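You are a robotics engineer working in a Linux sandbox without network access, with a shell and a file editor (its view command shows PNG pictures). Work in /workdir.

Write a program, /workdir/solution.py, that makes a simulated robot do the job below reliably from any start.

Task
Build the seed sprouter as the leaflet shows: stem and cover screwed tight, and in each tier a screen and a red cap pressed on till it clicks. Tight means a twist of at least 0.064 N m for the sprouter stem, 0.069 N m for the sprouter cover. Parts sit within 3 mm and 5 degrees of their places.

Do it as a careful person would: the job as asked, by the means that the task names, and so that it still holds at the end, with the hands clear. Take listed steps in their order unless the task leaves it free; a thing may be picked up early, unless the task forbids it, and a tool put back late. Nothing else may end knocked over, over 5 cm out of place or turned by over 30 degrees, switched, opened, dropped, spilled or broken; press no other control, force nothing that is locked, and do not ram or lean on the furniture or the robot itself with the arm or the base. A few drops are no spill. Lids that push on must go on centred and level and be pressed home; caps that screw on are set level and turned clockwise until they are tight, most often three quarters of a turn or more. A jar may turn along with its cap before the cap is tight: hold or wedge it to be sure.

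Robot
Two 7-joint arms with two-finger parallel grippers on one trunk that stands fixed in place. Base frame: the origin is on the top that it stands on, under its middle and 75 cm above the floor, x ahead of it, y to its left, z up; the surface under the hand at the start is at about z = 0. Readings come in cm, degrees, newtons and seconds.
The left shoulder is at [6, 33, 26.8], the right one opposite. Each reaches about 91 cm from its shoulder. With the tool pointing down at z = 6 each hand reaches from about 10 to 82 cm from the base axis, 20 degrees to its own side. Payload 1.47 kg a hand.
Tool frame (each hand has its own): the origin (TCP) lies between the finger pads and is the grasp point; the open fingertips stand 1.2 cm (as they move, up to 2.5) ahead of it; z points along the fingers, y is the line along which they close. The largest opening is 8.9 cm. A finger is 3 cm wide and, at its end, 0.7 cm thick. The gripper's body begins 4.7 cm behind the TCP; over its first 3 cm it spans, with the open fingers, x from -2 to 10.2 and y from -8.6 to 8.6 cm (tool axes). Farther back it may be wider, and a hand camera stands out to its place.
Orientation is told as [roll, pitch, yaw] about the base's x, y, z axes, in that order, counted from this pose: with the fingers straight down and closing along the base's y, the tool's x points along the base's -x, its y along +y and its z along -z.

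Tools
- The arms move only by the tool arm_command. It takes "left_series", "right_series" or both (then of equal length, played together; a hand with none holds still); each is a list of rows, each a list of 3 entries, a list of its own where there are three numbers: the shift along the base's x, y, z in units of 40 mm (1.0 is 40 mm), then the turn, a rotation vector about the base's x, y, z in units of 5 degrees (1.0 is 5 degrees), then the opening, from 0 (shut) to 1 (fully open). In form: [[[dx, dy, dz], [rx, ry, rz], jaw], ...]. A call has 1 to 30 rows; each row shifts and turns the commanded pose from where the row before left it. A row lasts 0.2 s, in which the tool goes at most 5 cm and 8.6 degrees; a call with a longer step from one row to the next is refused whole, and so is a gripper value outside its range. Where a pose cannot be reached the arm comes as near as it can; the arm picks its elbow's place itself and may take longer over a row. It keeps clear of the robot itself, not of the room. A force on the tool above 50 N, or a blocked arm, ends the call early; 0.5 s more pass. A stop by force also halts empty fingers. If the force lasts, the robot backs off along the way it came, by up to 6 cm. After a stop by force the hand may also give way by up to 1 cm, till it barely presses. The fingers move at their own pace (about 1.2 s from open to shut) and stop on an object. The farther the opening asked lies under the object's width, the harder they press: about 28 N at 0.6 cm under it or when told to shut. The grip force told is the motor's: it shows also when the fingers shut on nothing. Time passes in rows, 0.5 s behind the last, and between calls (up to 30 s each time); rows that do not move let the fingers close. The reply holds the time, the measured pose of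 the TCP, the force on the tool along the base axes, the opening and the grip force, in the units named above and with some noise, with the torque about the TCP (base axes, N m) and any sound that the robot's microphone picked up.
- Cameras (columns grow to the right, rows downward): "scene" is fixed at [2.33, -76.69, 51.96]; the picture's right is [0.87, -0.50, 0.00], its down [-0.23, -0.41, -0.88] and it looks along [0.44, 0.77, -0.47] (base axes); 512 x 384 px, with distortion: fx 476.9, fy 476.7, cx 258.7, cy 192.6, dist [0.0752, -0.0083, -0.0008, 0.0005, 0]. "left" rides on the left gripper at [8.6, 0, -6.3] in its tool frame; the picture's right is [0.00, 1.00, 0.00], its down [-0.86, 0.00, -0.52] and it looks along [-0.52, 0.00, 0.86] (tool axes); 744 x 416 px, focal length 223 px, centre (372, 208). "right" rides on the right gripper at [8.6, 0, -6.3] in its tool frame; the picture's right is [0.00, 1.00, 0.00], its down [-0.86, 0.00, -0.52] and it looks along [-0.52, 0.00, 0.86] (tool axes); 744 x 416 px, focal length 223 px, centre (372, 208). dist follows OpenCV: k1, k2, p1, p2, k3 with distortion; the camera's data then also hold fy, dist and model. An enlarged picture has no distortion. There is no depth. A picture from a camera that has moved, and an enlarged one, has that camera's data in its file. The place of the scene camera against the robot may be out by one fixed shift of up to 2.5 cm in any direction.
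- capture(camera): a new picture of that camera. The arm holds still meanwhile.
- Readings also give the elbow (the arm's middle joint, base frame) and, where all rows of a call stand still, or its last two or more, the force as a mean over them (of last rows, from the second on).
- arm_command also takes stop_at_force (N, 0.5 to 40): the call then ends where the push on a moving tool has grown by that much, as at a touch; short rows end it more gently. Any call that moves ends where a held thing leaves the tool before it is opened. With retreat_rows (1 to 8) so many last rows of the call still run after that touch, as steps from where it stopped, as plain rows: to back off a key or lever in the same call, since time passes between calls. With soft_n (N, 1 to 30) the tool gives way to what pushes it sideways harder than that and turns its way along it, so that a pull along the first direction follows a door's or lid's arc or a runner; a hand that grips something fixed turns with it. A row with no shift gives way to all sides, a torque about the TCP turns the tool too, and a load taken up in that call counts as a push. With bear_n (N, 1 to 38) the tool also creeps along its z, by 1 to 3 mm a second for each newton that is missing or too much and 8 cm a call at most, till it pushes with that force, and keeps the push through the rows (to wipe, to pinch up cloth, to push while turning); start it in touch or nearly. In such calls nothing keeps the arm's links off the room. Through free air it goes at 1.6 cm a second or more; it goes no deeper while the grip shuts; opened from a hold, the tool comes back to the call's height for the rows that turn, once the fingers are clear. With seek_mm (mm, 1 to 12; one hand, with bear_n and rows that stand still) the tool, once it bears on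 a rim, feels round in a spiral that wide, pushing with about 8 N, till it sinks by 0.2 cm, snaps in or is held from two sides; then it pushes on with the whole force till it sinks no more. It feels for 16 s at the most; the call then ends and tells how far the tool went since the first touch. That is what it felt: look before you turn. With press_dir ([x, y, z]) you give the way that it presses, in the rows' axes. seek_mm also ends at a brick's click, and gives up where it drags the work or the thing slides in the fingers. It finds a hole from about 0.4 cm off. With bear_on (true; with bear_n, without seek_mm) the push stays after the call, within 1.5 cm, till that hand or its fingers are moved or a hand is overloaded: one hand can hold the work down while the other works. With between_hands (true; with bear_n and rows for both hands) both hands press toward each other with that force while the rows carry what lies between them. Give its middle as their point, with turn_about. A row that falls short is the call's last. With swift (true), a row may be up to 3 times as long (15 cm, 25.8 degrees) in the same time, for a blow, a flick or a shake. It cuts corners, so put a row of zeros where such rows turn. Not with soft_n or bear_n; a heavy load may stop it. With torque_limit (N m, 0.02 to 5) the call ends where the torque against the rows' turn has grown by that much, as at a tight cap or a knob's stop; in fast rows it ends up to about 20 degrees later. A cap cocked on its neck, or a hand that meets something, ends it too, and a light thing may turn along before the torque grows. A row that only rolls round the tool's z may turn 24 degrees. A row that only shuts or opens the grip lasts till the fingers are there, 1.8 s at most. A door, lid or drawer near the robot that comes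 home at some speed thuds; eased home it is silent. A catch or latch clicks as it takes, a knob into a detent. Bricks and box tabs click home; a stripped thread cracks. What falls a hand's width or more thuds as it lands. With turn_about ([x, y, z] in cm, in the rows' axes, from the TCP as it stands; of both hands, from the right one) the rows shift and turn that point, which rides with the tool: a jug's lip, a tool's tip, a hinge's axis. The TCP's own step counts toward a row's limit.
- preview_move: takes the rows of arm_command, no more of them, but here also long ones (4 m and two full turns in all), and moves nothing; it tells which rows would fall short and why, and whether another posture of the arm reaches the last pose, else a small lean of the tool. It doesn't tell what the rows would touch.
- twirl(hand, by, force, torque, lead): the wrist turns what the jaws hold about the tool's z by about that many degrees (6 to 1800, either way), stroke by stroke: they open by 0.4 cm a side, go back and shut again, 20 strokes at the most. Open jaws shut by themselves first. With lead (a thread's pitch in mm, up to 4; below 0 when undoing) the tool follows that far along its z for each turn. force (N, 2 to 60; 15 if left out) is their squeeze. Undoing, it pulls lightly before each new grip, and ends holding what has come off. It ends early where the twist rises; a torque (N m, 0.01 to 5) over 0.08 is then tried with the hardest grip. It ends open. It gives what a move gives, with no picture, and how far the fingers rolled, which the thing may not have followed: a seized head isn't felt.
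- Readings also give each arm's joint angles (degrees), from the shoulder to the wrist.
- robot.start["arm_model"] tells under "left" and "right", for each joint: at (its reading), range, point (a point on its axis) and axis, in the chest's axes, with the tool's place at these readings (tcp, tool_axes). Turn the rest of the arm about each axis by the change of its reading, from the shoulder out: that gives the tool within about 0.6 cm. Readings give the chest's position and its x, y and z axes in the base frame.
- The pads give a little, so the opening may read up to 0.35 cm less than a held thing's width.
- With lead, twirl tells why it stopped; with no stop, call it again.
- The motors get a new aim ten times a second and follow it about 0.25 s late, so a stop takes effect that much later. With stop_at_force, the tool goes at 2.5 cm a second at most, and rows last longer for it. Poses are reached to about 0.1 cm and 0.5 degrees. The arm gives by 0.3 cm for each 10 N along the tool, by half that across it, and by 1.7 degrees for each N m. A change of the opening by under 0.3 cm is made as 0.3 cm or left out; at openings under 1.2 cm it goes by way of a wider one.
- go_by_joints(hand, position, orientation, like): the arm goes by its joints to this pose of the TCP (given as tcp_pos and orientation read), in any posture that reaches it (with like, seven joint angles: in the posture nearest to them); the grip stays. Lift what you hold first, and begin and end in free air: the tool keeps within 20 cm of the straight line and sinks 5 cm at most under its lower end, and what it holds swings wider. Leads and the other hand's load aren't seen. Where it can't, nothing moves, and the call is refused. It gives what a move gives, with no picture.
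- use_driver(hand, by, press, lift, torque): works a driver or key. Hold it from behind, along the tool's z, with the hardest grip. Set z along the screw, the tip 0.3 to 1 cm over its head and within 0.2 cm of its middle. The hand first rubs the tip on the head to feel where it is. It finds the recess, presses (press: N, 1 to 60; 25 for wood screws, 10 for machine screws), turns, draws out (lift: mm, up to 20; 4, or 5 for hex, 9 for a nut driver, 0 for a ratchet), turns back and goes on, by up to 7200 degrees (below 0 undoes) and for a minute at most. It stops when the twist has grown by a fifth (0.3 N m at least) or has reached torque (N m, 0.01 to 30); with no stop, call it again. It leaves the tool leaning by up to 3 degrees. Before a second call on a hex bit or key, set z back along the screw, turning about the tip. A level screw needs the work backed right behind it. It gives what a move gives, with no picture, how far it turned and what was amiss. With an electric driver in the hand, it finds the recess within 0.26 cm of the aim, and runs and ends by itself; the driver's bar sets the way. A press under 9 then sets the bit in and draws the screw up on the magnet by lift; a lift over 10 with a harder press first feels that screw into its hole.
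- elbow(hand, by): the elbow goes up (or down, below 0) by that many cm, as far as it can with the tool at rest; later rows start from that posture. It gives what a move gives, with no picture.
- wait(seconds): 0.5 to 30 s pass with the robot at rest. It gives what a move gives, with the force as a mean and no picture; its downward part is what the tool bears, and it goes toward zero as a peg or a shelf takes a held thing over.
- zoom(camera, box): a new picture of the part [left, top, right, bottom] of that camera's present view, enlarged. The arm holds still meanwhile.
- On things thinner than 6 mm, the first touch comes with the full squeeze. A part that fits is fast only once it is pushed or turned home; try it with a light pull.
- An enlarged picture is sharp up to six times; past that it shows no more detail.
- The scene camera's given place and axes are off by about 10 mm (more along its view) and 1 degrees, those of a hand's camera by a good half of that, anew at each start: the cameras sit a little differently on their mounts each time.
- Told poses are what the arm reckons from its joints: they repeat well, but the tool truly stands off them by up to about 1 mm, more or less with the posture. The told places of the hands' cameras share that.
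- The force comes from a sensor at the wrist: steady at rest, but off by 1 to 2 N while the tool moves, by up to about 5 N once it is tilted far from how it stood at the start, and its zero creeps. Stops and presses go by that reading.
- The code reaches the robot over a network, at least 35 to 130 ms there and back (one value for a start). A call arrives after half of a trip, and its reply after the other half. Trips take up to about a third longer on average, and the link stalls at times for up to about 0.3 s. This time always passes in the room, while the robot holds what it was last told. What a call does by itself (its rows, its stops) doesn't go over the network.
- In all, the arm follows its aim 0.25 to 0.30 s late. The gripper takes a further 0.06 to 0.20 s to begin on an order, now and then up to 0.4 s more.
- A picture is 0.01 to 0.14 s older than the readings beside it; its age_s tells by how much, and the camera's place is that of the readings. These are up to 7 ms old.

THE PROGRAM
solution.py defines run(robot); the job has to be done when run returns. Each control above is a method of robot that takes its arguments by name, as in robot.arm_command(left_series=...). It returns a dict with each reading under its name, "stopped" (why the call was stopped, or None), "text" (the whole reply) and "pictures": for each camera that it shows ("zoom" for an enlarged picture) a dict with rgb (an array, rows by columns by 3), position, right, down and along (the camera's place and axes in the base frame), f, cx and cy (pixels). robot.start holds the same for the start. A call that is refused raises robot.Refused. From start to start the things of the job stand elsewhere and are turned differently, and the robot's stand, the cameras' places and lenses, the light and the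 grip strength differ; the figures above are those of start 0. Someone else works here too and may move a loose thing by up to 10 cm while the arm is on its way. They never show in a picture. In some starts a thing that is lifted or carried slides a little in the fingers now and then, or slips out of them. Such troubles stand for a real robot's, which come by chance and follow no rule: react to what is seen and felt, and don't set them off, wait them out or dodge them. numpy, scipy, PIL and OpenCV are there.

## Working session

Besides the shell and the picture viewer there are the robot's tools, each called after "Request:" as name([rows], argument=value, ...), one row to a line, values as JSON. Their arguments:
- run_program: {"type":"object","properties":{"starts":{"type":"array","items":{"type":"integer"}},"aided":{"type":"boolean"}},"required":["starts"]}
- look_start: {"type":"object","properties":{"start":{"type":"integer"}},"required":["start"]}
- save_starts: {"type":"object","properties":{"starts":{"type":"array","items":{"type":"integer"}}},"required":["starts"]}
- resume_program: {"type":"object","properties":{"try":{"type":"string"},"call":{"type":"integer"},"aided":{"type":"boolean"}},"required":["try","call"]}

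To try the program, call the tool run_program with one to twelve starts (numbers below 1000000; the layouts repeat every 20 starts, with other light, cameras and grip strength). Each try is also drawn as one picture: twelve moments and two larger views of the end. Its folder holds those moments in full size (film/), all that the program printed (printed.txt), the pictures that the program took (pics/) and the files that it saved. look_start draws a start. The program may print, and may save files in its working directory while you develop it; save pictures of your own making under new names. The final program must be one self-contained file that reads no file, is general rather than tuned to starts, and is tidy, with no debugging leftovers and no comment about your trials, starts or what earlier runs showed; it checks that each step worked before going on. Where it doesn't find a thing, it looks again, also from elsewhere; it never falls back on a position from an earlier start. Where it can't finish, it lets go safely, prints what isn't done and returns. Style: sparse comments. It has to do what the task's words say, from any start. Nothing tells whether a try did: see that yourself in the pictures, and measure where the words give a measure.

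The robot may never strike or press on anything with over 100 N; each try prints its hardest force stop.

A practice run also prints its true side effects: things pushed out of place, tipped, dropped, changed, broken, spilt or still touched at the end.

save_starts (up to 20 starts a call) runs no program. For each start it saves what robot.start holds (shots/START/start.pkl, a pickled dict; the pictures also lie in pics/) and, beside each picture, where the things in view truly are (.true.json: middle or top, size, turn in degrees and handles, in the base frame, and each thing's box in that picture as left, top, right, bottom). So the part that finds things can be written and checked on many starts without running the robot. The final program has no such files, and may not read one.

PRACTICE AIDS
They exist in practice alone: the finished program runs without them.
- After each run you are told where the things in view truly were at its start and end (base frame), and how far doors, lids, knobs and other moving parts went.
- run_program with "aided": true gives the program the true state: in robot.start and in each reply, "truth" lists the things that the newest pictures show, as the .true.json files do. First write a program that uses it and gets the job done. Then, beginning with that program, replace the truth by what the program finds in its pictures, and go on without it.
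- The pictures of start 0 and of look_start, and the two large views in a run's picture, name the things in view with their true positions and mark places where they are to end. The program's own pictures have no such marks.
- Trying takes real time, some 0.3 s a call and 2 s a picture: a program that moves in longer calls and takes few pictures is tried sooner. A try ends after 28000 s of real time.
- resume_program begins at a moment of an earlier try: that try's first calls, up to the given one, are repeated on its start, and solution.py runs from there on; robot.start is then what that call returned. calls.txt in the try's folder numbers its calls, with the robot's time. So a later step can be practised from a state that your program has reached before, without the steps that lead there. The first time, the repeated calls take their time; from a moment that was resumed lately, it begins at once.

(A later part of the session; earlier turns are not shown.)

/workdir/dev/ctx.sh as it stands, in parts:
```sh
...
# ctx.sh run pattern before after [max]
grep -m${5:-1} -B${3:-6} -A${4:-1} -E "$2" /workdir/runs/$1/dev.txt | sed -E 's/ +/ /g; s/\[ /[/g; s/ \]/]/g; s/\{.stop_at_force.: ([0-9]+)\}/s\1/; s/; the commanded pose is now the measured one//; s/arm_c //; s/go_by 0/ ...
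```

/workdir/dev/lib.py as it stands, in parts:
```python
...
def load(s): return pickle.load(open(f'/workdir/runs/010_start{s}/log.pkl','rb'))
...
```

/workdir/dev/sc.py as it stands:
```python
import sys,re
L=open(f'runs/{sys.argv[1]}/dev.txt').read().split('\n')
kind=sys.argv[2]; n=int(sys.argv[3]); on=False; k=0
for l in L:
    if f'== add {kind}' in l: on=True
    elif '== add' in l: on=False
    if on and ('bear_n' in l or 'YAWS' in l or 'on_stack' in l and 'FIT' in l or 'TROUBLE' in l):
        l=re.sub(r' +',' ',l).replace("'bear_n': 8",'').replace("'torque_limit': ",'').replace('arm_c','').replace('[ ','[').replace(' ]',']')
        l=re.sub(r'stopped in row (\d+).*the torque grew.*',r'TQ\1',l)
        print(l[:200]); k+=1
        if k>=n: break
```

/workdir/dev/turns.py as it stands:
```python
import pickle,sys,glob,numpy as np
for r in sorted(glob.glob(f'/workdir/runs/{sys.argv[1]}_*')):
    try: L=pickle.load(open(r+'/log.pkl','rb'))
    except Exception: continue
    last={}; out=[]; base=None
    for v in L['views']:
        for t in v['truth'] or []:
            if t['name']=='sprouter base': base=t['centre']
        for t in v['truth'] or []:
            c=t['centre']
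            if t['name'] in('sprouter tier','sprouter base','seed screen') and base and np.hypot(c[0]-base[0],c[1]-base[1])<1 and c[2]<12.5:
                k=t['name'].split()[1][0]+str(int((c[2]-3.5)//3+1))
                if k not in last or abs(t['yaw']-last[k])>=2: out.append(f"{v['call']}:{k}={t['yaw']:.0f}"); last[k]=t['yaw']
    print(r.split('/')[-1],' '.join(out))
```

Request:
run_program(starts=[27,31,38], aided=true)

```text
start 27: the program ran to its end; ended at 1175 s after 536 calls; force stops 0; side effects: none; picture: runs/026_start27/film.png
truly, at the start (base frame, cm): sprouter tier middle [47.5, 15.5, 2.4], turned -90.0 degrees; seed screen middle [49.6, -14.6, 2.0], turned -76.0 degrees; sprouter tier middle [40.5, 34.4, 2.4], turned 112.0 degrees; seed screen middle [47.5, -28.5, 2.0], turned -90.0 degrees; sprouter tier middle [23.5, 32.6, 2.2], turned -4.0 degrees; seed screen middle [23.3, -26.4, 1.8], turned -91.0 degrees; sprouter stem middle [49.5, 0.0, 6.0], turned -90.0 degrees; siphon cap middle [26.2, 0.6, 1.7], turned -121.0 degrees; siphon cap middle [28.0, -17.6, 1.7], turned -114.0 degrees; siphon cap middle [44.7, -0.2, 1.7], turned -149.0 degrees; sprouter cover middle [25.3, 17.5, 2.5], turned -71.0 degrees; sprouter base middle [35.0, 0.0, 3.0], turned -90.0 degrees; sprouter work board middle [40.0, 0.0, 1.1], turned -90.0 degrees; sprouter leaflet middle [67.5, -4.0, 13.3], turned -90.0 degrees; orange t-shirt middle [73.6, 29.3, 3.2], its own corners (two of the hem, then the upper outer ends) [[74.9, 21.1, 0.2], [73.2, 27.9, 0.2], [83.9, 34.0, 0.1], [66.1, 23.6, 0.1]], the middle of its top edge [76.1, 37.0, 0.6], 19% lying open
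truly, at the end (base frame, cm): sprouter tier middle [35.2, -0.2, 5.4], turned -88.0 degrees; seed screen middle [35.2, -0.2, 5.3], turned -87.0 degrees; sprouter tier middle [35.2, -0.2, 11.4], turned -88.0 degrees; seed screen middle [35.3, -0.3, 11.3], turned -87.0 degrees; sprouter tier middle [35.2, -0.2, 8.4], turned -89.0 degrees; seed screen middle [35.3, -0.2, 8.3], turned -89.0 degrees; sprouter stem middle [35.2, -0.2, 9.0], turned -131.0 degrees; siphon cap middle [31.6, -0.2, 8.5], turned -9.0 degrees; siphon cap middle [31.6, -0.3, 11.5], turned 11.0 degrees; siphon cap middle [31.6, -0.3, 5.5], turned 15.0 degrees; sprouter cover middle [35.2, -0.2, 14.5], turned -50.0 degrees
The sprouter is built.
calls 536 pics 101 cpu 38 t 1174.6

start 31: the program ran to its end; ended at 1198 s after 531 calls; force stops 0; side effects: none; picture: runs/026_start31/film.png
truly, at the start (base frame, cm): sprouter tier middle [47.5, 15.5, 2.4], turned -90.0 degrees; seed screen middle [49.1, -8.0, 2.0], turned 10.0 degrees; sprouter tier middle [42.9, 31.1, 2.4], turned 37.0 degrees; seed screen middle [49.8, -27.6, 2.0], turned -82.0 degrees; sprouter tier middle [24.8, 30.7, 2.4], turned -98.0 degrees; seed screen middle [28.9, -27.9, 2.0], turned 106.0 degrees; sprouter stem middle [49.5, 0.0, 6.0], turned -90.0 degrees; siphon cap middle [23.0, -3.4, 0.8], turned -132.0 degrees; siphon cap middle [26.4, -12.1, 1.7], turned 92.0 degrees; siphon cap middle [37.5, -15.1, 1.7], turned 120.0 degrees; sprouter cover middle [33.3, 14.4, 2.5], turned -169.0 degrees; sprouter base middle [35.0, 0.0, 3.0], turned -90.0 degrees; sprouter work board middle [40.0, 0.0, 1.1], turned -90.0 degrees; sprouter leaflet middle [69.7, -4.3, 13.3], turned -93.0 degrees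; orange t-shirt middle [73.6, 29.3, 3.2], its own corners (two of the hem, then the upper outer ends) [[75.0, 21.1, 0.2], [73.2, 27.9, 0.2], [83.9, 33.9, 0.1], [66.1, 23.6, 0.1]], the middle of its top edge [76.1, 37.0, 0.6], 19% lying open
truly, at the end (base frame, cm): sprouter tier middle [35.2, -0.1, 5.4], turned -90.0 degrees; seed screen middle [35.3, -0.1, 5.3], turned -89.0 degrees; sprouter tier middle [35.2, -0.1, 8.4], turned -88.0 degrees; seed screen middle [35.2, -0.2, 11.3], turned -90.0 degrees; sprouter tier middle [35.2, -0.1, 11.4], turned -91.0 degrees; seed screen middle [35.3, -0.1, 8.3], turned -88.0 degrees; sprouter stem middle [35.2, -0.1, 9.0], turned -132.0 degrees; siphon cap middle [31.6, -0.1, 11.5], turned -9.0 degrees; siphon cap middle [31.6, -0.2, 8.5], turned -9.0 degrees; siphon cap middle [31.6, -0.1, 5.5], turned 24.0 degrees; sprouter cover middle [35.2, -0.1, 14.5], turned -143.0 degrees
Looking again: the cap is not where it was expected.
The sprouter is built.
calls 531 pics 105 cpu 43 t 1198.2

start 38: the program ran to its end; ended at 1207 s after 563 calls; force stops 0; side effects: none; picture: runs/026_start38/film.png
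truly, at the start (base frame, cm): sprouter tier middle [47.5, 15.5, 2.4], turned -90.0 degrees; seed screen middle [47.5, -15.0, 2.0], turned -90.0 degrees; sprouter tier middle [52.0, 34.0, 2.4], turned 141.0 degrees; seed screen middle [47.5, -28.5, 2.0], turned -90.0 degrees; sprouter tier middle [35.5, 33.7, 2.4], turned -105.0 degrees; seed screen middle [33.0, -28.5, 2.0], turned -90.0 degrees; sprouter stem middle [49.5, 0.0, 6.0], turned -90.0 degrees; siphon cap middle [23.6, -29.9, 0.8], turned 109.0 degrees; siphon cap middle [26.4, -14.9, 1.7], turned 150.0 degrees; siphon cap middle [39.8, -11.2, 1.7], turned -152.0 degrees; sprouter cover middle [19.8, 6.7, 2.0], turned 3.0 degrees; sprouter base middle [35.0, 0.0, 3.0], turned -90.0 degrees; sprouter work board middle [40.0, 0.0, 1.1], turned -90.0 degrees; sprouter leaflet middle [67.5, -4.0, 13.3], turned -90.0 degrees; orange t-shirt middle [73.6, 29.3, 3.2], its own corners (two of the hem, then the upper outer ends) [[75.0, 21.1, 0.2], [73.2, 27.9, 0.2], [83.9, 33.9, 0.1], [66.1, 23.6, 0.1]], the middle of its top edge [76.1, 37.0, 0.6], 19% lying open
truly, at the end (base frame, cm): sprouter tier middle [35.4, -0.1, 5.4], turned -89.0 degrees; seed screen middle [35.4, -0.1, 5.3], turned -90.0 degrees; sprouter tier middle [35.4, -0.1, 11.4], turned -88.0 degrees; seed screen middle [35.3, -0.1, 11.3], turned -87.0 degrees; sprouter tier middle [35.4, -0.1, 8.4], turned -91.0 degrees; seed screen middle [35.4, -0.2, 8.3], turned -91.0 degrees; sprouter stem middle [35.3, -0.2, 9.0], turned -48.0 degrees; siphon cap middle [31.8, -0.3, 11.5], turned -10.0 degrees; siphon cap middle [31.8, -0.1, 8.5], turned 12.0 degrees; siphon cap middle [31.8, -0.2, 5.5], turned -9.0 degrees; sprouter cover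 middle [35.3, -0.2, 14.5], turned 18.0 degrees
The sprouter is built.
calls 563 pics 101 cpu 39 t 1206.5
```

```bash
cd /workdir; python3 dev/sc.py 026_start38 stem 30 | cut -c1-150; python3 dev/sc.py 026_start38 cover 40 | cut -c1-150; python3 dev/turns.py 026; for s in 27 31; do grep -B3 "YAWS after" runs/026_start$s/dev.txt | sed -E 's/ +/ /g' | cut -c1-170; done
```

```text
 53 102.0 YAWS before [('tier', -90.0, 2.4), ('tier', 141.0, 2.4), ('tier', -105.0, 2.4), ('stem', -49.0, 9.3), ('base', -90.0, 3.0)]
 54 103.8 l  29 {, 0.045} [35.21 0.07 12.23] [-0.1 -0.8 -160.4] F [-0.8 -0.4 0.5] w 1.4 T [-0.03 -0.01 0.02] >> TQ5
 59 110.6 l  4 {} [35.03 0. 12.3] [-0.1 -0.1 -96.9] F [-4.7 2. 7.7] w 1.4 T [0.06 0.09 0.01]
 60 112.0 l  4 {} [35.04 -0.01 12.3] [-0.1 -0.1 -99.7] F [-4.2 3.4 8.2] w 1.4 T [0.09 0.06 0.01]
 61 113.4 l  4 {} [35.05 -0.01 12.3] [-0.1 -0.1 -102.8] F [-4.1 3.3 8.1] w 1.4 T [0.08 0.08 0.]
 62 114.8 l  4 {} [35.06 -0.02 12.3] [-0.1 -0.1 -105.9] F [-4.4 3.3 8.1] w 1.4 T [0.08 0.08 0.01]
 63 116.2 l  4 {} [35.07 -0.02 12.3] [-0.1 -0.1 -108.8] F [-4.4 3.2 7.9] w 1.4 T [0.07 0.07 0.02]
 64 117.6 l  4 {} [35.05 -0. 12.27] [-0.1 -0.2 -112.1] F [-5.2 1.7 7.7] w 1.4 T [0.05 0.08 0.]
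 65 119.0 l  4 {} [35.06 -0.01 12.27] [-0.1 -0.2 -114.6] F [-4.8 3.2 8.] w 1.4 T [0.06 0.07 0.01]
 66 120.5 l  4 {} [35.07 -0.01 12.26] [-0.1 -0.2 -117.6] F [-4.6 3.1 7.9] w 1.4 T [0.07 0.08 0.01]
 67 121.9 l  4 {} [35.07 -0.02 12.26] [-0.1 -0.2 -120.6] F [-4.6 3.2 8.1] w 1.4 T [0.06 0.1 0.]
 68 123.3 l  4 {} [35.07 -0.02 12.26] [-0.1 -0.2 -123.9] F [-2.8 1.8 7.3] w 1.4 T [0.11 0.09 0.01]
 69 124.7 l  4 {} [35.08 -0.02 12.26] [0. -0.2 -126.8] F [-3.2 2.8 9.1] w 1.4 T [0.09 0.12 0.01]
 70 126.1 l  4 {} [35.09 -0.02 12.26] [0. -0.3 -129.9] F [-3.1 2.9 9.2] w 1.4 T [0.1 0.14 0.]
 71 127.5 l  4 {} [35.09 -0.02 12.26] [0. -0.3 -132.8] F [-2.2 2.2 7.1] w 1.4 T [0.09 0.13 0.]
 72 128.9 l  4 {} [35.1 -0.03 12.26] [0. -0.3 -135.8] F [-2.8 3. 9.1] w 1.4 T [0.1 0.15 0.01]
 73 137.7 l  29 {, 0.045} [35.08 -0.08 12.2] [0. 0. -3.8] F [-3.4 0. 6.9] w 1.4 T [0.11 0.1 0.02]
 78 153.0 l  30 {, 0.045} [34.95 -0.15 12.23] [-0.1 0.1 27.8] F [-4. -1.4 7.7] w 1.4 T [0.12 0.08 0.]
 83 170.2 l  30 {, 0.045} [34.99 -0.14 12.2] [-0.2 0. 28.2] F [-0.7 0.6 7.5] w 1.4 T [0.07 0.07 0.01]
 88 187.7 l  30 {, 0.045} [34.99 -0.13 12.19] [-0.2 0. 27.7] F [-2.9 0.1 8.1] w 1.4 T [0.09 0.11 0.01]
 93 198.2 l  30 {, 0.045} [35.21 0.01 12.23] [0.2 0.1 -151.9] F [0.7 0.7 0.1] w 1.4 T [-0.01 0.02 -0.02] >> TQ10
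 98 204.8 l  4 {} [35.12 0. 12.32] [0.2 0.1 -96.7] F [-1.2 2.1 7.4] w 1.4 T [0.07 0.12 0.06]
 99 206.2 l  4 {} [35.12 0. 12.32] [0.2 0.1 -99.4] F [-1.1 1.9 7.4] w 1.4 T [0.1 0.14 0.08]
 100 207.6 l  4 {} [35.11 0.02 12.34] [0.2 0. -102.4] F [-1.2 1.9 7.4] w 1.4 T [0.1 0.13 0.11]
 101 209.2 l  4 {} [35.11 0.01 12.34] [0.2 0. -105.2] F [-1.9 2.8 9.5] w 1.4 T [0.11 0.16 0.12]
 102 210.6 l  4 {} [35.12 0.01 12.34] [0.2 0. -108.5] F [-1.8 2.8 9.6] w 1.4 T [0.11 0.16 0.11]
 103 212.0 l  4 {} [35.13 -0. 12.34] [0.2 -0.1 -111.5] F [-1.9 2.7 9.5] w 1.36 T [0.09 0.17 0.18]
 104 212.0 YAWS after [('tier', -90.0, 2.4), ('tier', 141.0, 2.4), ('tier', -105.0, 2.4), ('stem', -49.0, 9.0), ('base', -90.0, 3.0)]
 111 222.5 FIT 17 on_stack stem v [23] m 0.80 d [0. -0.02 0.07] turn 0.1 err [0.09 0.09 0.07] true [35.1, -0.1, 9.0] yaw -49.0 tilt 0
 476 1001.0 l  6 {, 'seek_mm': 3} [35.33 -0.12 17.51] [0.2 -0.1 -139.5] F [-2. 0.2 8.2] w 3.01 T [0.13 0.06 0.] >> the left tool went since the first 
 477 1001.0 YAWS before [('tier', -89.0, 5.4), ('tier', -88.0, 11.4), ('tier', -91.0, 8.4), ('cover', 44.0, 15.1), ('base', -89.0, 3.0)]
 478 1008.3 l  29 {, 0.045} [35.22 -0.09 17.42] [-0.5 0.3 -2.3] F [-2.9 -1.7 6.6] w 3.01 T [0.18 0.14 0.]
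 483 1023.2 l  30 {, 0.045} [35.05 -0.21 17.09] [-0.4 0.3 29.5] F [-1.3 -2.6 8.1] w 3.01 T [0.17 0.33 0.01]
 488 1038.3 l  30 {, 0.045} [35.23 -0.15 16.99] [-0.3 0.4 29.3] F [-0.9 -0.1 6.8] w 2.97 T [0.14 0.1 0.01]
 493 1050.1 l  30 {, 0.045} [35.32 -0.15 17.14] [-0.1 0.3 164.3] F [1.1 -0.5 0.1] w 2.97 T [0.05 0.02 0.] >> TQ14
 498 1057.3 l  4 {} [35.28 -0.13 17.21] [-0.2 -0.1 -96.1] F [-2.7 3.2 8.2] w 3.01 T [0.12 0.16 0.01]
 499 1058.7 l  4 {} [35.28 -0.13 17.21] [-0.2 -0.1 -99.1] F [-2.5 3.1 8.] w 3.01 T [0.12 0.16 0.02]
 500 1060.1 l  4 {} [35.29 -0.14 17.21] [-0.2 -0.1 -102.3] F [-2.5 3.1 8.1] w 3.01 T [0.1 0.15 0.01]
 501 1061.5 l  4 {} [35.3 -0.14 17.21] [-0.2 -0.1 -105.] F [-2.6 3. 7.9] w 3.01 T [0.12 0.14 0.01]
 502 1062.9 l  4 {} [35.3 -0.15 17.21] [-0.2 -0.1 -108.] F [-2.3 2.9 7.8] w 3.01 T [0.12 0.16 0.01]
 503 1064.3 l  4 {} [35.29 -0.15 17.21] [-0.1 -0.1 -111.] F [-0.5 1.9 7.2] w 3.01 T [0.09 0.16 0.]
 504 1065.8 l  4 {} [35.29 -0.15 17.21] [-0.1 -0.1 -114.] F [-0.7 1.7 7.1] w 3.01 T [0.12 0.13 0.02]
 505 1067.2 l  4 {} [35.29 -0.16 17.2] [-0.1 -0.1 -117.] F [-1.1 2.2 8.8] w 3.01 T [0.13 0.18 0.02]
 506 1068.6 l  4 {} [35.29 -0.16 17.2] [-0.1 -0.1 -120.3] F [-0.4 1.6 7.] w 3.01 T [0.13 0.16 0.01]
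 507 1070.0 l  4 {} [35.3 -0.16 17.2] [-0.1 -0.1 -122.9] F [-1.1 2.3 8.8] w 3.01 T [0.13 0.18 0.01]
 508 1071.4 l  4 {} [35.3 -0.16 17.2] [-0.1 -0.1 -126.3] F [-0.5 1.6 7.] w 3.01 T [0.12 0.15 0.01]
 509 1072.8 l  4 {} [35.3 -0.17 17.2] [-0.1 -0.1 -129.2] F [-0.3 1.6 7.1] w 3.01 T [0.13 0.18 0.01]
 510 1074.2 l  4 {} [35.3 -0.17 17.2] [-0.1 -0.1 -132.2] F [-0.8 1.8 8.8] w 3.01 T [0.16 0.19 -0.01]
 511 1075.6 l  4 {} [35.32 -0.14 17.23] [0. -0.1 -135.1] F [-0.6 0.2 6.6] w 3.01 T [0.12 0.19 0.01]
 512 1082.0 l  29 {, 0.045} [35.26 -0.19 17.12] [0. 0.1 -3.4] F [-3.6 1.8 9.5] w 3.01 T [0.13 0.18 0.01]
 517 1098.5 l  30 {, 0.045} [35.2 -0.25 17.08] [0. 0.2 28.8] F [-3.4 -0.2 7.3] w 3.01 T [0.12 0.13 0.02]
 522 1112.5 l  30 {, 0.045} [35.28 -0.2 17.1] [-0.1 0.1 28.6] F [-0.1 -0.3 6.7] w 3.01 T [0.13 0.13 0.02]
 527 1128.2 l  30 {, 0.045} [35.17 -0.28 17.09] [-0.1 0.1 28.6] F [-3.1 0.5 9.5] w 3.01 T [0.15 0.14 0.03]
 532 1143.9 l  30 {, 0.045} [35.23 -0.27 17.06] [0. 0.2 28.7] F [-4.4 0. 9.2] w 3.01 T [0.14 0.16 0.02]
 537 1157.8 l  30 {, 0.045} [35.33 -0.26 17.] [-0.3 0.2 102.1] F [0.4 0.1 -0.2] w 2.9 T [0.03 -0.04 -0.06] >> TQ22
 542 1165.7 l  4 {} [35.3 -0.05 17.22] [0.3 0. -96.1] F [-0.1 2. 7.7] w 3.01 T [0.07 0.08 0.13]
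 543 1167.1 l  4 {} [35.3 -0.05 17.22] [0.3 0. -98.9] F [0.5 1.5 7.3] w 3.01 T [0.09 0.13 0.11]
 544 1168.5 l  4 {} [35.31 -0.07 17.2] [0.5 0.2 -101.6] F [-0.9 2.2 9.5] w 3.01 T [0.04 0.17 0.45]
 545 1168.5 YAWS after [('tier', -89.0, 5.4), ('tier', -88.0, 11.4), ('tier', -91.0, 8.4), ('cover', 18.0, 14.5), ('base', -89.0, 3.0)]
 551 1178.7 FIT 81 on_stack cover v [96] m 0.85 d [0.14 -0.04 0.01] turn 0.2 err [0.08 0.08 -0.07] true [35.3, -0.2, 14.5] yaw 18.0 tilt 0
026_start27 3:b0=-90 126:t1=-89 153:s1=-88 244:t2=-89 271:s2=-90 367:t3=-89 394:s3=-88
026_start31 3:b0=-90 125:t1=-90 153:s1=-89 243:t2=-88 271:s2=-88 342:t3=-91 368:s3=-90
026_start38 3:b0=-90 136:t1=-90 163:s1=-90 239:t2=-91 267:s2=-92 360:t3=-88 387:s3=-88
 90 204.6 r arm_c 4 {'bear_n': 8} [35.02 0.03 12.3 ] [ 0.2 -0.1 -14.3] F [-2.3 0.2 7.8] w 1.4 T [-0.1 0.12 0.1 ]
 91 206.1 r arm_c 4 {'bear_n': 8} [35.02 0.03 12.3 ] [ 0.2 -0.1 -17.2] F [-2.4 0.1 8. ] w 1.4 T [-0.09 0.13 0.1 ]
 92 207.5 r arm_c 4 {'bear_n': 8} [35.03 0.03 12.3 ] [ 0.2 -0.3 -19.7] F [-2.3 0. 7.7] w 1.4 T [-0.08 0.07 0.2 ]
 93 207.5 YAWS after [('tier', -90.0, 2.4), ('tier', 112.0, 2.4), ('tier', -4.0, 2.2), ('stem', -131.0, 9.0), ('base', -90.0, 3.0)]
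--
 515 1135.1 l arm_c 4 {'bear_n': 8} [35.27 -0.12 17.19] [ -0.4 0. -96.1] F [-2.1 2.7 8.5] w 2.91 T [0.14 0.09 0.12]
 516 1136.5 l arm_c 4 {'bear_n': 8} [35.25 -0.12 17.19] [ -0.3 -0.1 -98.9] F [-0.3 1.2 7.5] w 2.91 T [0.13 0.06 0.12]
 517 1137.9 l arm_c 4 {'bear_n': 8} [35.25 -0.14 17.19] [ -0.2 -0.2 -101.1] F [-0.7 0.5 7.8] w 2.97 T [0.12 0.04 0.57]
 518 1137.9 YAWS after [('tier', -88.0, 5.4), ('tier', -88.0, 11.4), ('tier', -89.0, 8.4), ('cover', -50.0, 14.5), ('base', -90.0, 3.0)]
 89 207.9 r arm_c 4 {'bear_n': 8} [35.05 0.06 12.35] [ 0.1 0.1 -11.1] F [-2.3 -0.9 7.9] w 1.35 T [-0.07 0.12 0.11]
 90 209.4 r arm_c 4 {'bear_n': 8} [35.05 0.07 12.35] [ 0.1 0.1 -14.1] F [-3.4 -2. 9.8] w 1.39 T [-0.04 0.12 0.11]
 91 210.9 r arm_c 4 {'bear_n': 8} [35.08 0.07 12.35] [ 0.1 0. -16.9] F [-3.4 -1.9 9.5] w 1.39 T [-0.08 0.08 0.18]
 92 210.9 YAWS after [('tier', -90.0, 2.4), ('tier', 37.0, 2.4), ('tier', -98.0, 2.4), ('stem', -132.0, 9.0), ('base', -90.0, 3.0)]
--
 511 1160.8 l arm_c 4 {'bear_n': 8} [35.2 -0.02 17.23] [ -0.3 0. -96.3] F [-0.9 2. 9.3] w 2.9 T [0.14 0.09 0.11]
 512 1162.3 l arm_c 4 {'bear_n': 8} [35.21 -0.02 17.23] [ -0.3 0. -99.2] F [-1.1 2.3 9.1] w 2.9 T [0.12 0.09 0.11]
 513 1163.8 l arm_c 4 {'bear_n': 8} [35.21 -0.03 17.23] [ -0.2 0. -101.2] F [-0.5 0.9 7. ] w 2.9 T [0.07 0.09 0.55]
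 514 1163.8 YAWS after [('tier', -90.0, 5.4), ('tier', -88.0, 8.4), ('tier', -91.0, 11.4), ('cover', -143.0, 14.5), ('base', -90.0, 3.0)]
```

```bash
cd /workdir && cat > dev/drift.py <<'E'
import pickle,sys,glob,numpy as np
for r in sorted(glob.glob(f'/workdir/runs/{sys.argv[1]}_*')):
    try: L=pickle.load(open(r+'/log.pkl','rb'))
    except Exception: continue
    last=None; out=[]
    for v in L['views']:
        for t in v['truth'] or []:
            if t['name']=='sprouter base':
                c=tuple(t['centre'][:2])+(t['yaw'],)
                if c!=last: out.append(f"{v['call']}:{[w for w in v['who'] if w not in ('look','zoom')][-1]}({c[0]},{c[1]},{c[2]:.0f})"); last=c
    print(r.split('/')[-1],' '.join(out))
E
python3 dev/drift.py 026
```

```text
026_start27 3:sweep(35.0,0.0,-90) 93:install(35.1,0.0,-90) 518:install(35.2,-0.2,-90)
026_start31 3:sweep(35.0,0.0,-90) 92:install(35.1,0.1,-90) 514:install(35.2,-0.1,-90)
026_start38 3:sweep(35.0,0.0,-90) 104:install(35.1,-0.1,-90) 213:on_stack(35.2,-0.1,-90) 477:install(35.3,-0.1,-89) 545:install(35.3,-0.2,-89)
```

```bash
cd /workdir; ls; wc -l src/*; cat dev/build.sh; cat src/a_geom.py src/b_vision.py
```

```text
dev
dev.txt
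pics
runs
shots
solution.py
src
start0
  103 src/a_geom.py
  240 src/b_vision.py
  273 src/c_find.py
  219 src/d_arm.py
   78 src/e_bench.py
  529 src/f_job.py
 1442 total
#!/bin/bash
cd /workdir
cat src/*.py > solution.py
if [ "$1" != final ]; then cat dev/z_dev.py >> solution.py; fi
python3 -m pyflakes solution.py 2>/dev/null; python3 -c "exec(open('solution.py').read())" && wc -l solution.py
"""Builds the seed sprouter: stem, three times tier, screen and cap, then the cover.

Lengths are in cm and angles in degrees. Poses are 4 x 4 matrices. A part's z is its axis, its
origin the middle of its lower end, and its x points to its spigot or to the hole for it.
"""
import cv2
import numpy as np
from numpy.linalg import inv, norm
from scipy.optimize import least_squares
from scipy.spatial.transform import Rotation

SIDES = {"left": 1, "right": -1}
DOWN = np.diag([-1.0, 1.0, -1.0])
UP = np.array([0.0, 0.0, 1.0])


def spin(vector):
    return Rotation.from_rotvec(vector, degrees=True).as_matrix()


def rotvec(matrix):
    return Rotation.from_matrix(matrix).as_rotvec(degrees=True)


def frame(position=(0, 0, 0), axes=np.eye(3)):
    pose = np.eye(4)
    pose[:3, :3], pose[:3, 3] = axes, position
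    return pose


def apply(pose, points):
    return np.asarray(points) @ pose[:3, :3].T + pose[:3, 3]


def shifted(pose, by):
    return frame(by) @ pose


def raised(pose, by):
    return shifted(pose, UP * by)


def turned(pose, angle):
    return pose @ frame(axes=spin(UP * angle))


def pointing(yaw, tilt=0.0):
    """Tool axes, fingers down; the camera lies toward yaw + 180 and a tilt raises it."""
    return spin(UP * yaw) @ spin([0, tilt, 0]) @ DOWN


def wrap(angle):
    return (angle + 180) % 360 - 180


def bearing(vector):
    return np.degrees(np.arctan2(vector[1], vector[0]))


def heading(angle):
    return np.array([np.cos(np.radians(angle)), np.sin(np.radians(angle)), 0.0])


def unit(vector):
    return vector / np.maximum(norm(vector, axis=-1, keepdims=True), 1e-9)


def swing(axis):
    """The shortest rotation vector that takes the vertical to this axis."""
    cross = np.cross(UP, axis) + [1e-12, 0, 0]
    return cross / norm(cross) * np.degrees(np.arctan2(norm(cross), axis[2]))


def lean(pose):
    return norm(swing(pose[:3, 2]))


def apart(a, b):
    return norm(a[:2, 3] - b[:2, 3])


def circle(r, z, count=24):
    angle = np.arange(count) * 2 * np.pi / count
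    return np.c_[r * np.cos(angle), r * np.sin(angle), np.full(count, z)]


def between(a, b, share):
    turn = rotvec(b[:3, :3] @ a[:3, :3].T)
    return frame(a[:3, 3] + share * (b - a)[:3, 3], spin(share * turn) @ a[:3, :3])


def difference(a, b):
    """How far two poses lie apart, in cm and in degrees."""
    return norm((b - a)[:3, 3]), norm(rotvec(b[:3, :3] @ a[:3, :3].T))


def crossing(*lines):
    """Where lines, each through two points, come closest, and by how much they miss each other."""
    across = [np.eye(3) - np.outer(unit(b - a), unit(b - a)) for a, b in lines]
    point = np.linalg.solve(sum(across), sum(m @ a for m, (a, _) in zip(across, lines)))
    return point, sum(norm(m @ (a - point)) for m, (a, _) in zip(across, lines))


class Shape:
    """A turned part: circular edges (r, z), outer walls (r, z0, z1), opaque rings (r0, r1, z0, z1)."""

    def __init__(self, circles, walls=(), rings=()):
        self.circles, self.walls, self.rings = list(circles), list(walls), list(rings)
        self.radius = max(r for r, _ in self.circles)
        self.height = max(z for _, z in self.circles)

    def carrying(self, other, z):
        return Shape(self.circles + [(r, a + z) for r, a in other.circles],
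                     self.walls + [(r, a + z, b + z) for r, a, b in other.walls],
                     self.rings + [(r, s, a + z, b + z) for r, s, a, b in other.rings])

    def surface(self):
        """Points on the part and straight below it."""
        loops = self.circles + [(r, top) for r0, r1, _, top in self.rings for r in np.arange(r1, max(r0, 0), -0.7)]
        return np.concatenate([circle(r, z, int(8 + 12 * r)) for r, top in loops for z in np.arange(top, -0.01, -1)])

    def outline(self, eye):
        """Short strokes, nine points each, along the edges that show from eye."""
        along = np.linspace(-0.45, 0.45, 9)
        strokes = []
        for r, z in self.circles:
            count = int(14 + 7 * r)
            angle = (np.arange(count)[:, None] + along) * 2 * np.pi / count
            strokes.append(np.stack([r * np.cos(angle), r * np.sin(angle), z + 0 * angle], -1))
        for r, low, high in self.walls:
            if norm(eye[:2]) > 1.5 * r:
                count = int(4 + 2 * (high - low))
                z = low + (np.arange(count)[:, None] + 0.5 + along) * (high - low) / count
                for side in (-1, 1):
                    graze = bearing(eye) + side * np.degrees(np.arccos(r / norm(eye[:2])))
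                    strokes.append(r * heading(graze) + z[..., None] * UP)
        strokes = np.concatenate(strokes)
        middle = strokes[:, 4]
        ray = middle[:, None] + unit(eye - middle)[:, None] * np.arange(0.12, 14, 0.12)[:, None]
        r, z = norm(ray[..., :2], axis=-1), ray[..., 2]
        for r0, r1, z0, z1 in self.rings:
            hit = (r > r0 + 0.02) & (r < r1 - 0.02) & (z > z0 + 0.02) & (z < z1 - 0.02)
            keep = ~hit.any(1)
            strokes, r, z = strokes[keep], r[keep], z[keep]
        return strokes


BASE = Shape([(6.5, 2.8), (6.29, 3.0), (5.08, 3.0), (4.69, 1.38), (1.2, 3.0), (1.6, 1.3), (6.5, 1.59), (6.5, 2.06)],
             rings=[(-1, 6.5, 0, 1.3), (5.0, 6.5, 0, 2.8), (5.08, 6.3, 0, 3.0), (-1, 1.2, 0, 3.0),
                    (-1, 0.3, 0, 4.2)])
STEM = Shape([(0.7, 0.13), (0.7, 8.72), (0.49, 9.0), (0.3, 10.1), (0.2, 10.2)], [(0.7, 0.2, 8.6), (0.3, 9.1, 10.0)],
             [(-1, 0.7, 0, 8.7), (-1, 0.5, 0, 9.0), (-1, 0.3, 0, 10.1)])
TIER = Shape([(5.5, 3.0), (5.245, 3.0), (5.25, 0.28), (5.5, 0.1), (1.2, 2.84), (0.75, 3.0), (1.2, 0.3)])
SCREEN = Shape([(4.98, 0.3), (1.63, 2.17), (1.27, 2.18), (1.64, 0.3)],
               rings=[(1.27, 4.98, 0, 0.3), (1.27, 1.63, 0, 2.17)])
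COVER = Shape([(5.6, 0.3), (1.48, 2.82), (1.2, 3.1), (1.48, 1.65)],
              rings=[(-1, 5.6, 0, 0.3), (-1, 1.48, 1.65, 2.82), (-1, 1.2, 0, 3.1)])
CAP = Shape([(0.8, 0.0), (0.47, 0.0), (0.8, 1.8), (0.6, 2.0)], [(0.8, 0.1, 1.7)],
            [(-1, 0.8, 0, 1.8), (-1, 0.68, 0, 2.0)])

CAMERA = frame([8.6, 0, -6.3], np.array([[0, 1, 0], [-0.856, 0, -0.517], [-0.517, 0, 0.856]]).T)
FOCAL, PICTURE = 222.8, np.array([744, 416])
WIDEST = 8.9


def finger_reach(opening):
    return 2.5 - 1.3 * max(0, (opening - 3.5) / (WIDEST - 3.5)) ** 1.7


def finger_boxes(opening):
    """The pads, their backs and the knuckles, as low and high corners in the tool frame."""
    half, tip = opening / 2, finger_reach(opening)
    boxes = []
    for x, thick, z0, z1 in ((1.55, 0.7, tip - 3.9, tip), (1.1, 1.4, -4.7, tip - 1.4), (1.7, 3.2, -4.7, tip - 3.6)):
        boxes += [[(-x, half, z0), (x, half + thick, z1)], [(-x, -half - thick, z0), (x, -half, z1)]]
    return np.array(boxes + [[(-2.1, -6, -12), (2.1, 6, -4.7)]])


class View:
    """A picture from a hand camera, with the tool's pose and the camera's mount."""

    def __init__(self, picture, tool, mount, opening):
        self.rgb = picture["rgb"].astype(np.float32)
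        self.smooth = cv2.GaussianBlur(self.rgb, (0, 0), 0.8)
        self.f, self.centre = picture["f"], np.array([picture["cx"], picture["cy"]]) - 0.5
        self.size = np.array(self.rgb.shape[1::-1])
        self.tool, self.mount, self.opening = tool, mount, opening

    @property
    def eye(self):
        return self.tool @ self.mount

    def project(self, points):
        local = apply(inv(self.eye), points)
        return local[..., :2] / np.maximum(local[..., 2:], 0.1) * self.f + self.centre

    def on_level(self, pixel, z):
        eye = self.eye
        ray = eye[:3, :3] @ np.r_[(np.asarray(pixel) - self.centre) / self.f, 1]
        return eye[:3, 3] + ray * (z - eye[2, 3]) / min(ray[2], -1e-3)

    def scale(self, point):
        return self.f / max(apply(inv(self.eye), point)[2], 1.0)

    def sample(self, pixels):
        grid = pixels.reshape(-1, pixels.shape[-2], 2).astype(np.float32)
        colours = cv2.remap(self.smooth, grid, None, cv2.INTER_LINEAR, borderMode=cv2.BORDER_REPLICATE)
        return colours.reshape(pixels.shape[:-1] + (3,))

    def colours(self, points):
        return self.sample(self.project(points))

    def shows(self, points, margin=0.06):
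        """Which points lie in the picture and not behind the gripper."""
        pixels = self.project(points)
        seen = ((pixels > 3) & (pixels < self.size - 4)).all(-1)
        start = self.mount[:3, 3]
        step = apply(inv(self.tool), points) - start + 1e-9
        for low, high in finger_boxes(self.opening):
            a, b = (low - margin - start) / step, (high + margin - start) / step
            enter, leave = np.minimum(a, b).max(-1), np.maximum(a, b).min(-1)
            seen &= (enter > leave) | (enter > 1)
        return seen


class Edges:
    """The edges that a view shows near a posed shape's outline: up to four across each stroke."""

    def __init__(self, view, shape, pose, reach):
        self.view = view
        strokes = apply(pose, shape.outline(apply(inv(pose), view.eye[:3, 3])))
        self.total = len(strokes)
        strokes = strokes[view.shows(strokes).all(1)]
        self.points = strokes[:, 4]
        self.offset = self.weight = np.zeros((0, 4))
        self.pixels = self.normal = np.zeros((0, 2))
        if not len(strokes):
            return
        pixels = view.project(strokes)
        normal = unit(np.gradient(pixels, axis=1))[..., ::-1] * [1, -1]
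        self.pixels, self.normal = pixels[:, 4], normal[:, 4]
        steps = np.arange(-np.ceil(reach) - 1.5, np.ceil(reach) + 1.6, 0.5)
        profile = view.sample(pixels[:, :, None] + normal[:, :, None] * steps[:, None]).mean(1)
        slope = norm(profile[:, 4:] - profile[:, :-4], axis=-1) / 2
        grain = min(2 * np.percentile(slope, 15), 0.8)
        before, here, after = slope[:, :-2], slope[:, 1:-1], slope[:, 2:]
        strength = np.where((here > before) & (here >= after), np.maximum(here - grain, 0), 0)
        offset = steps[3:-3] + 0.25 * (before - after) / np.minimum(before + after - 2 * here, -1e-6)
        best = np.argsort(-strength, axis=1)[:, :4]
        strength = np.take_along_axis(strength, best, 1)
        self.offset, self.weight = np.take_along_axis(offset, best, 1), strength / (strength + 2)

    def jacobian(self, pivot):
        """Pixels across each stroke for a shift (cm) and a turn (degrees) about the pivot."""
        eye = self.view.eye
        local = apply(inv(eye), self.points)
        depth = local[:, 2:]
        pull = np.c_[self.normal, -(self.normal * local[:, :2]).sum(1, keepdims=True) / depth]
        pull = pull * self.view.f / depth @ eye[:3, :3].T
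        return np.c_[pull, np.radians(np.cross(self.points - pivot, pull))]

    def matched(self, blur=1.2):
        fit = self.weight * np.exp(-0.5 * (self.offset / blur) ** 2)
        best = fit.argmax(1)[:, None]
        return np.take_along_axis(self.offset, best, 1)[:, 0], np.take_along_axis(fit, best, 1)[:, 0]


def freedom(shift, turn=(0, 0, 0), axes=np.eye(3)):
    """The spread that a fit may use: shifts along these axes and turns about them."""
    return np.kron(np.eye(2), axes) * np.r_[shift, turn]


def best_step(jacobian, offset, weight, start, spread):
    """The pose step, in units of its prior spread, that puts most strokes on an edge."""
    rng = np.random.default_rng(0)
    size = len(start)
    jacobian, offset, weight = (a.astype(np.float32) for a in (jacobian, offset, weight))

    def fits(steps, blur):
        miss = (steps.astype(np.float32) @ jacobian.T)[..., None] - offset
        return weight * np.exp(-0.5 * np.minimum(miss / np.float32(blur), 8) ** 2)

    def score(steps, blur):
        return fits(steps, blur).max(-1).sum(-1) - 0.5 * ((steps + start) ** 2).sum(-1)

    def polish(step, blur):
        for blur in (2 * blur, 1.5 * blur, blur, blur, blur):
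            fit = fits(step[None], blur)[0]
            pick = np.arange(len(fit)), fit.argmax(1)
            gain = jacobian.T * fit[pick] / blur ** 2
            step = np.linalg.solve(gain @ jacobian + np.eye(size), gain @ offset[pick] - start)
        return step

    steps = np.zeros((1, size))
    if spread:
        steps = rng.normal(size=(1200, size)) * spread
        for _ in range(5):
            blur = max(1.0, 0.3 * (steps @ jacobian.T).std(0).mean())
            steps = steps[np.argsort(-score(steps, blur))[:30]]
            kick = np.linalg.cholesky(np.cov(steps.T) + 1e-6 * np.eye(size))
            kept = steps
            steps = np.r_[kept, np.repeat(kept, 15, 0) + rng.normal(size=(450, size)) @ kick.T * 0.5]
        steps = np.r_[kept[:8], np.zeros((1, size))]
    steps = np.array([polish(step, 0.8) for step in steps])
    return steps[score(steps, 0.8).argmax()]


def fit(views, shape, guess, spread):
    """Moves a shape onto its edges in the views. Gives its pose and the share of it that matches."""
    pose, state = guess, np.zeros(6)
    centre = UP * shape.height / 2
    for search in (1.0, 0.2, 0, 0):
        pivot = apply(pose, centre)
        size = norm(spread[:3], axis=0).max() + 0.5 * np.radians(norm(spread[3:], axis=0).max()) * shape.height
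        edges = [Edges(v, shape, pose, 3 + 2.2 * search * size * v.scale(pivot)) for v in views]
        if sum(len(e.points) for e in edges) < 12:
            return pose, 0.0
        step = best_step(np.concatenate([e.jacobian(pivot) for e in edges]) @ spread,
                         np.concatenate([e.offset for e in edges]),
                         np.concatenate([e.weight for e in edges]), state, search)
        state += step
        move = spread @ step
        pose = frame(pivot + move[:3], spin(move[3:])) @ shifted(pose, -pivot)
    match = np.concatenate([Edges(v, shape, pose, 3).matched()[1] for v in views])
    return pose, float(match.sum() / max(len(match), 12))


def calibrate(views, poses, level):
    """The camera's mount from the poses, in several views, of the base at this level. Also the base and the misfit."""
    seen = [inv(view.eye) @ pose @ frame(2.5 * UP) for view, pose in zip(views, poses)]

    def mount(x):
        return CAMERA @ frame(x[:3], spin(x[3:6]))

    def misses(x):
        placed = [view.tool @ mount(x) @ pose for view, pose in zip(views, seen)]
        return np.concatenate([np.r_[(p[:3, 3] - x[6:]) / 0.04, swing(p[:3, 2])[:2] / 0.15] for p in placed]
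                              + [x[:6] / 0.7, [(x[8] - 2.5 - level) / 0.03]])

    result = least_squares(misses, np.r_[np.zeros(6), apply(poses[0], 2.5 * UP)])
    return mount(result.x), frame(result.x[6:] - 2.5 * UP), np.sqrt(np.mean(result.fun ** 2))
```

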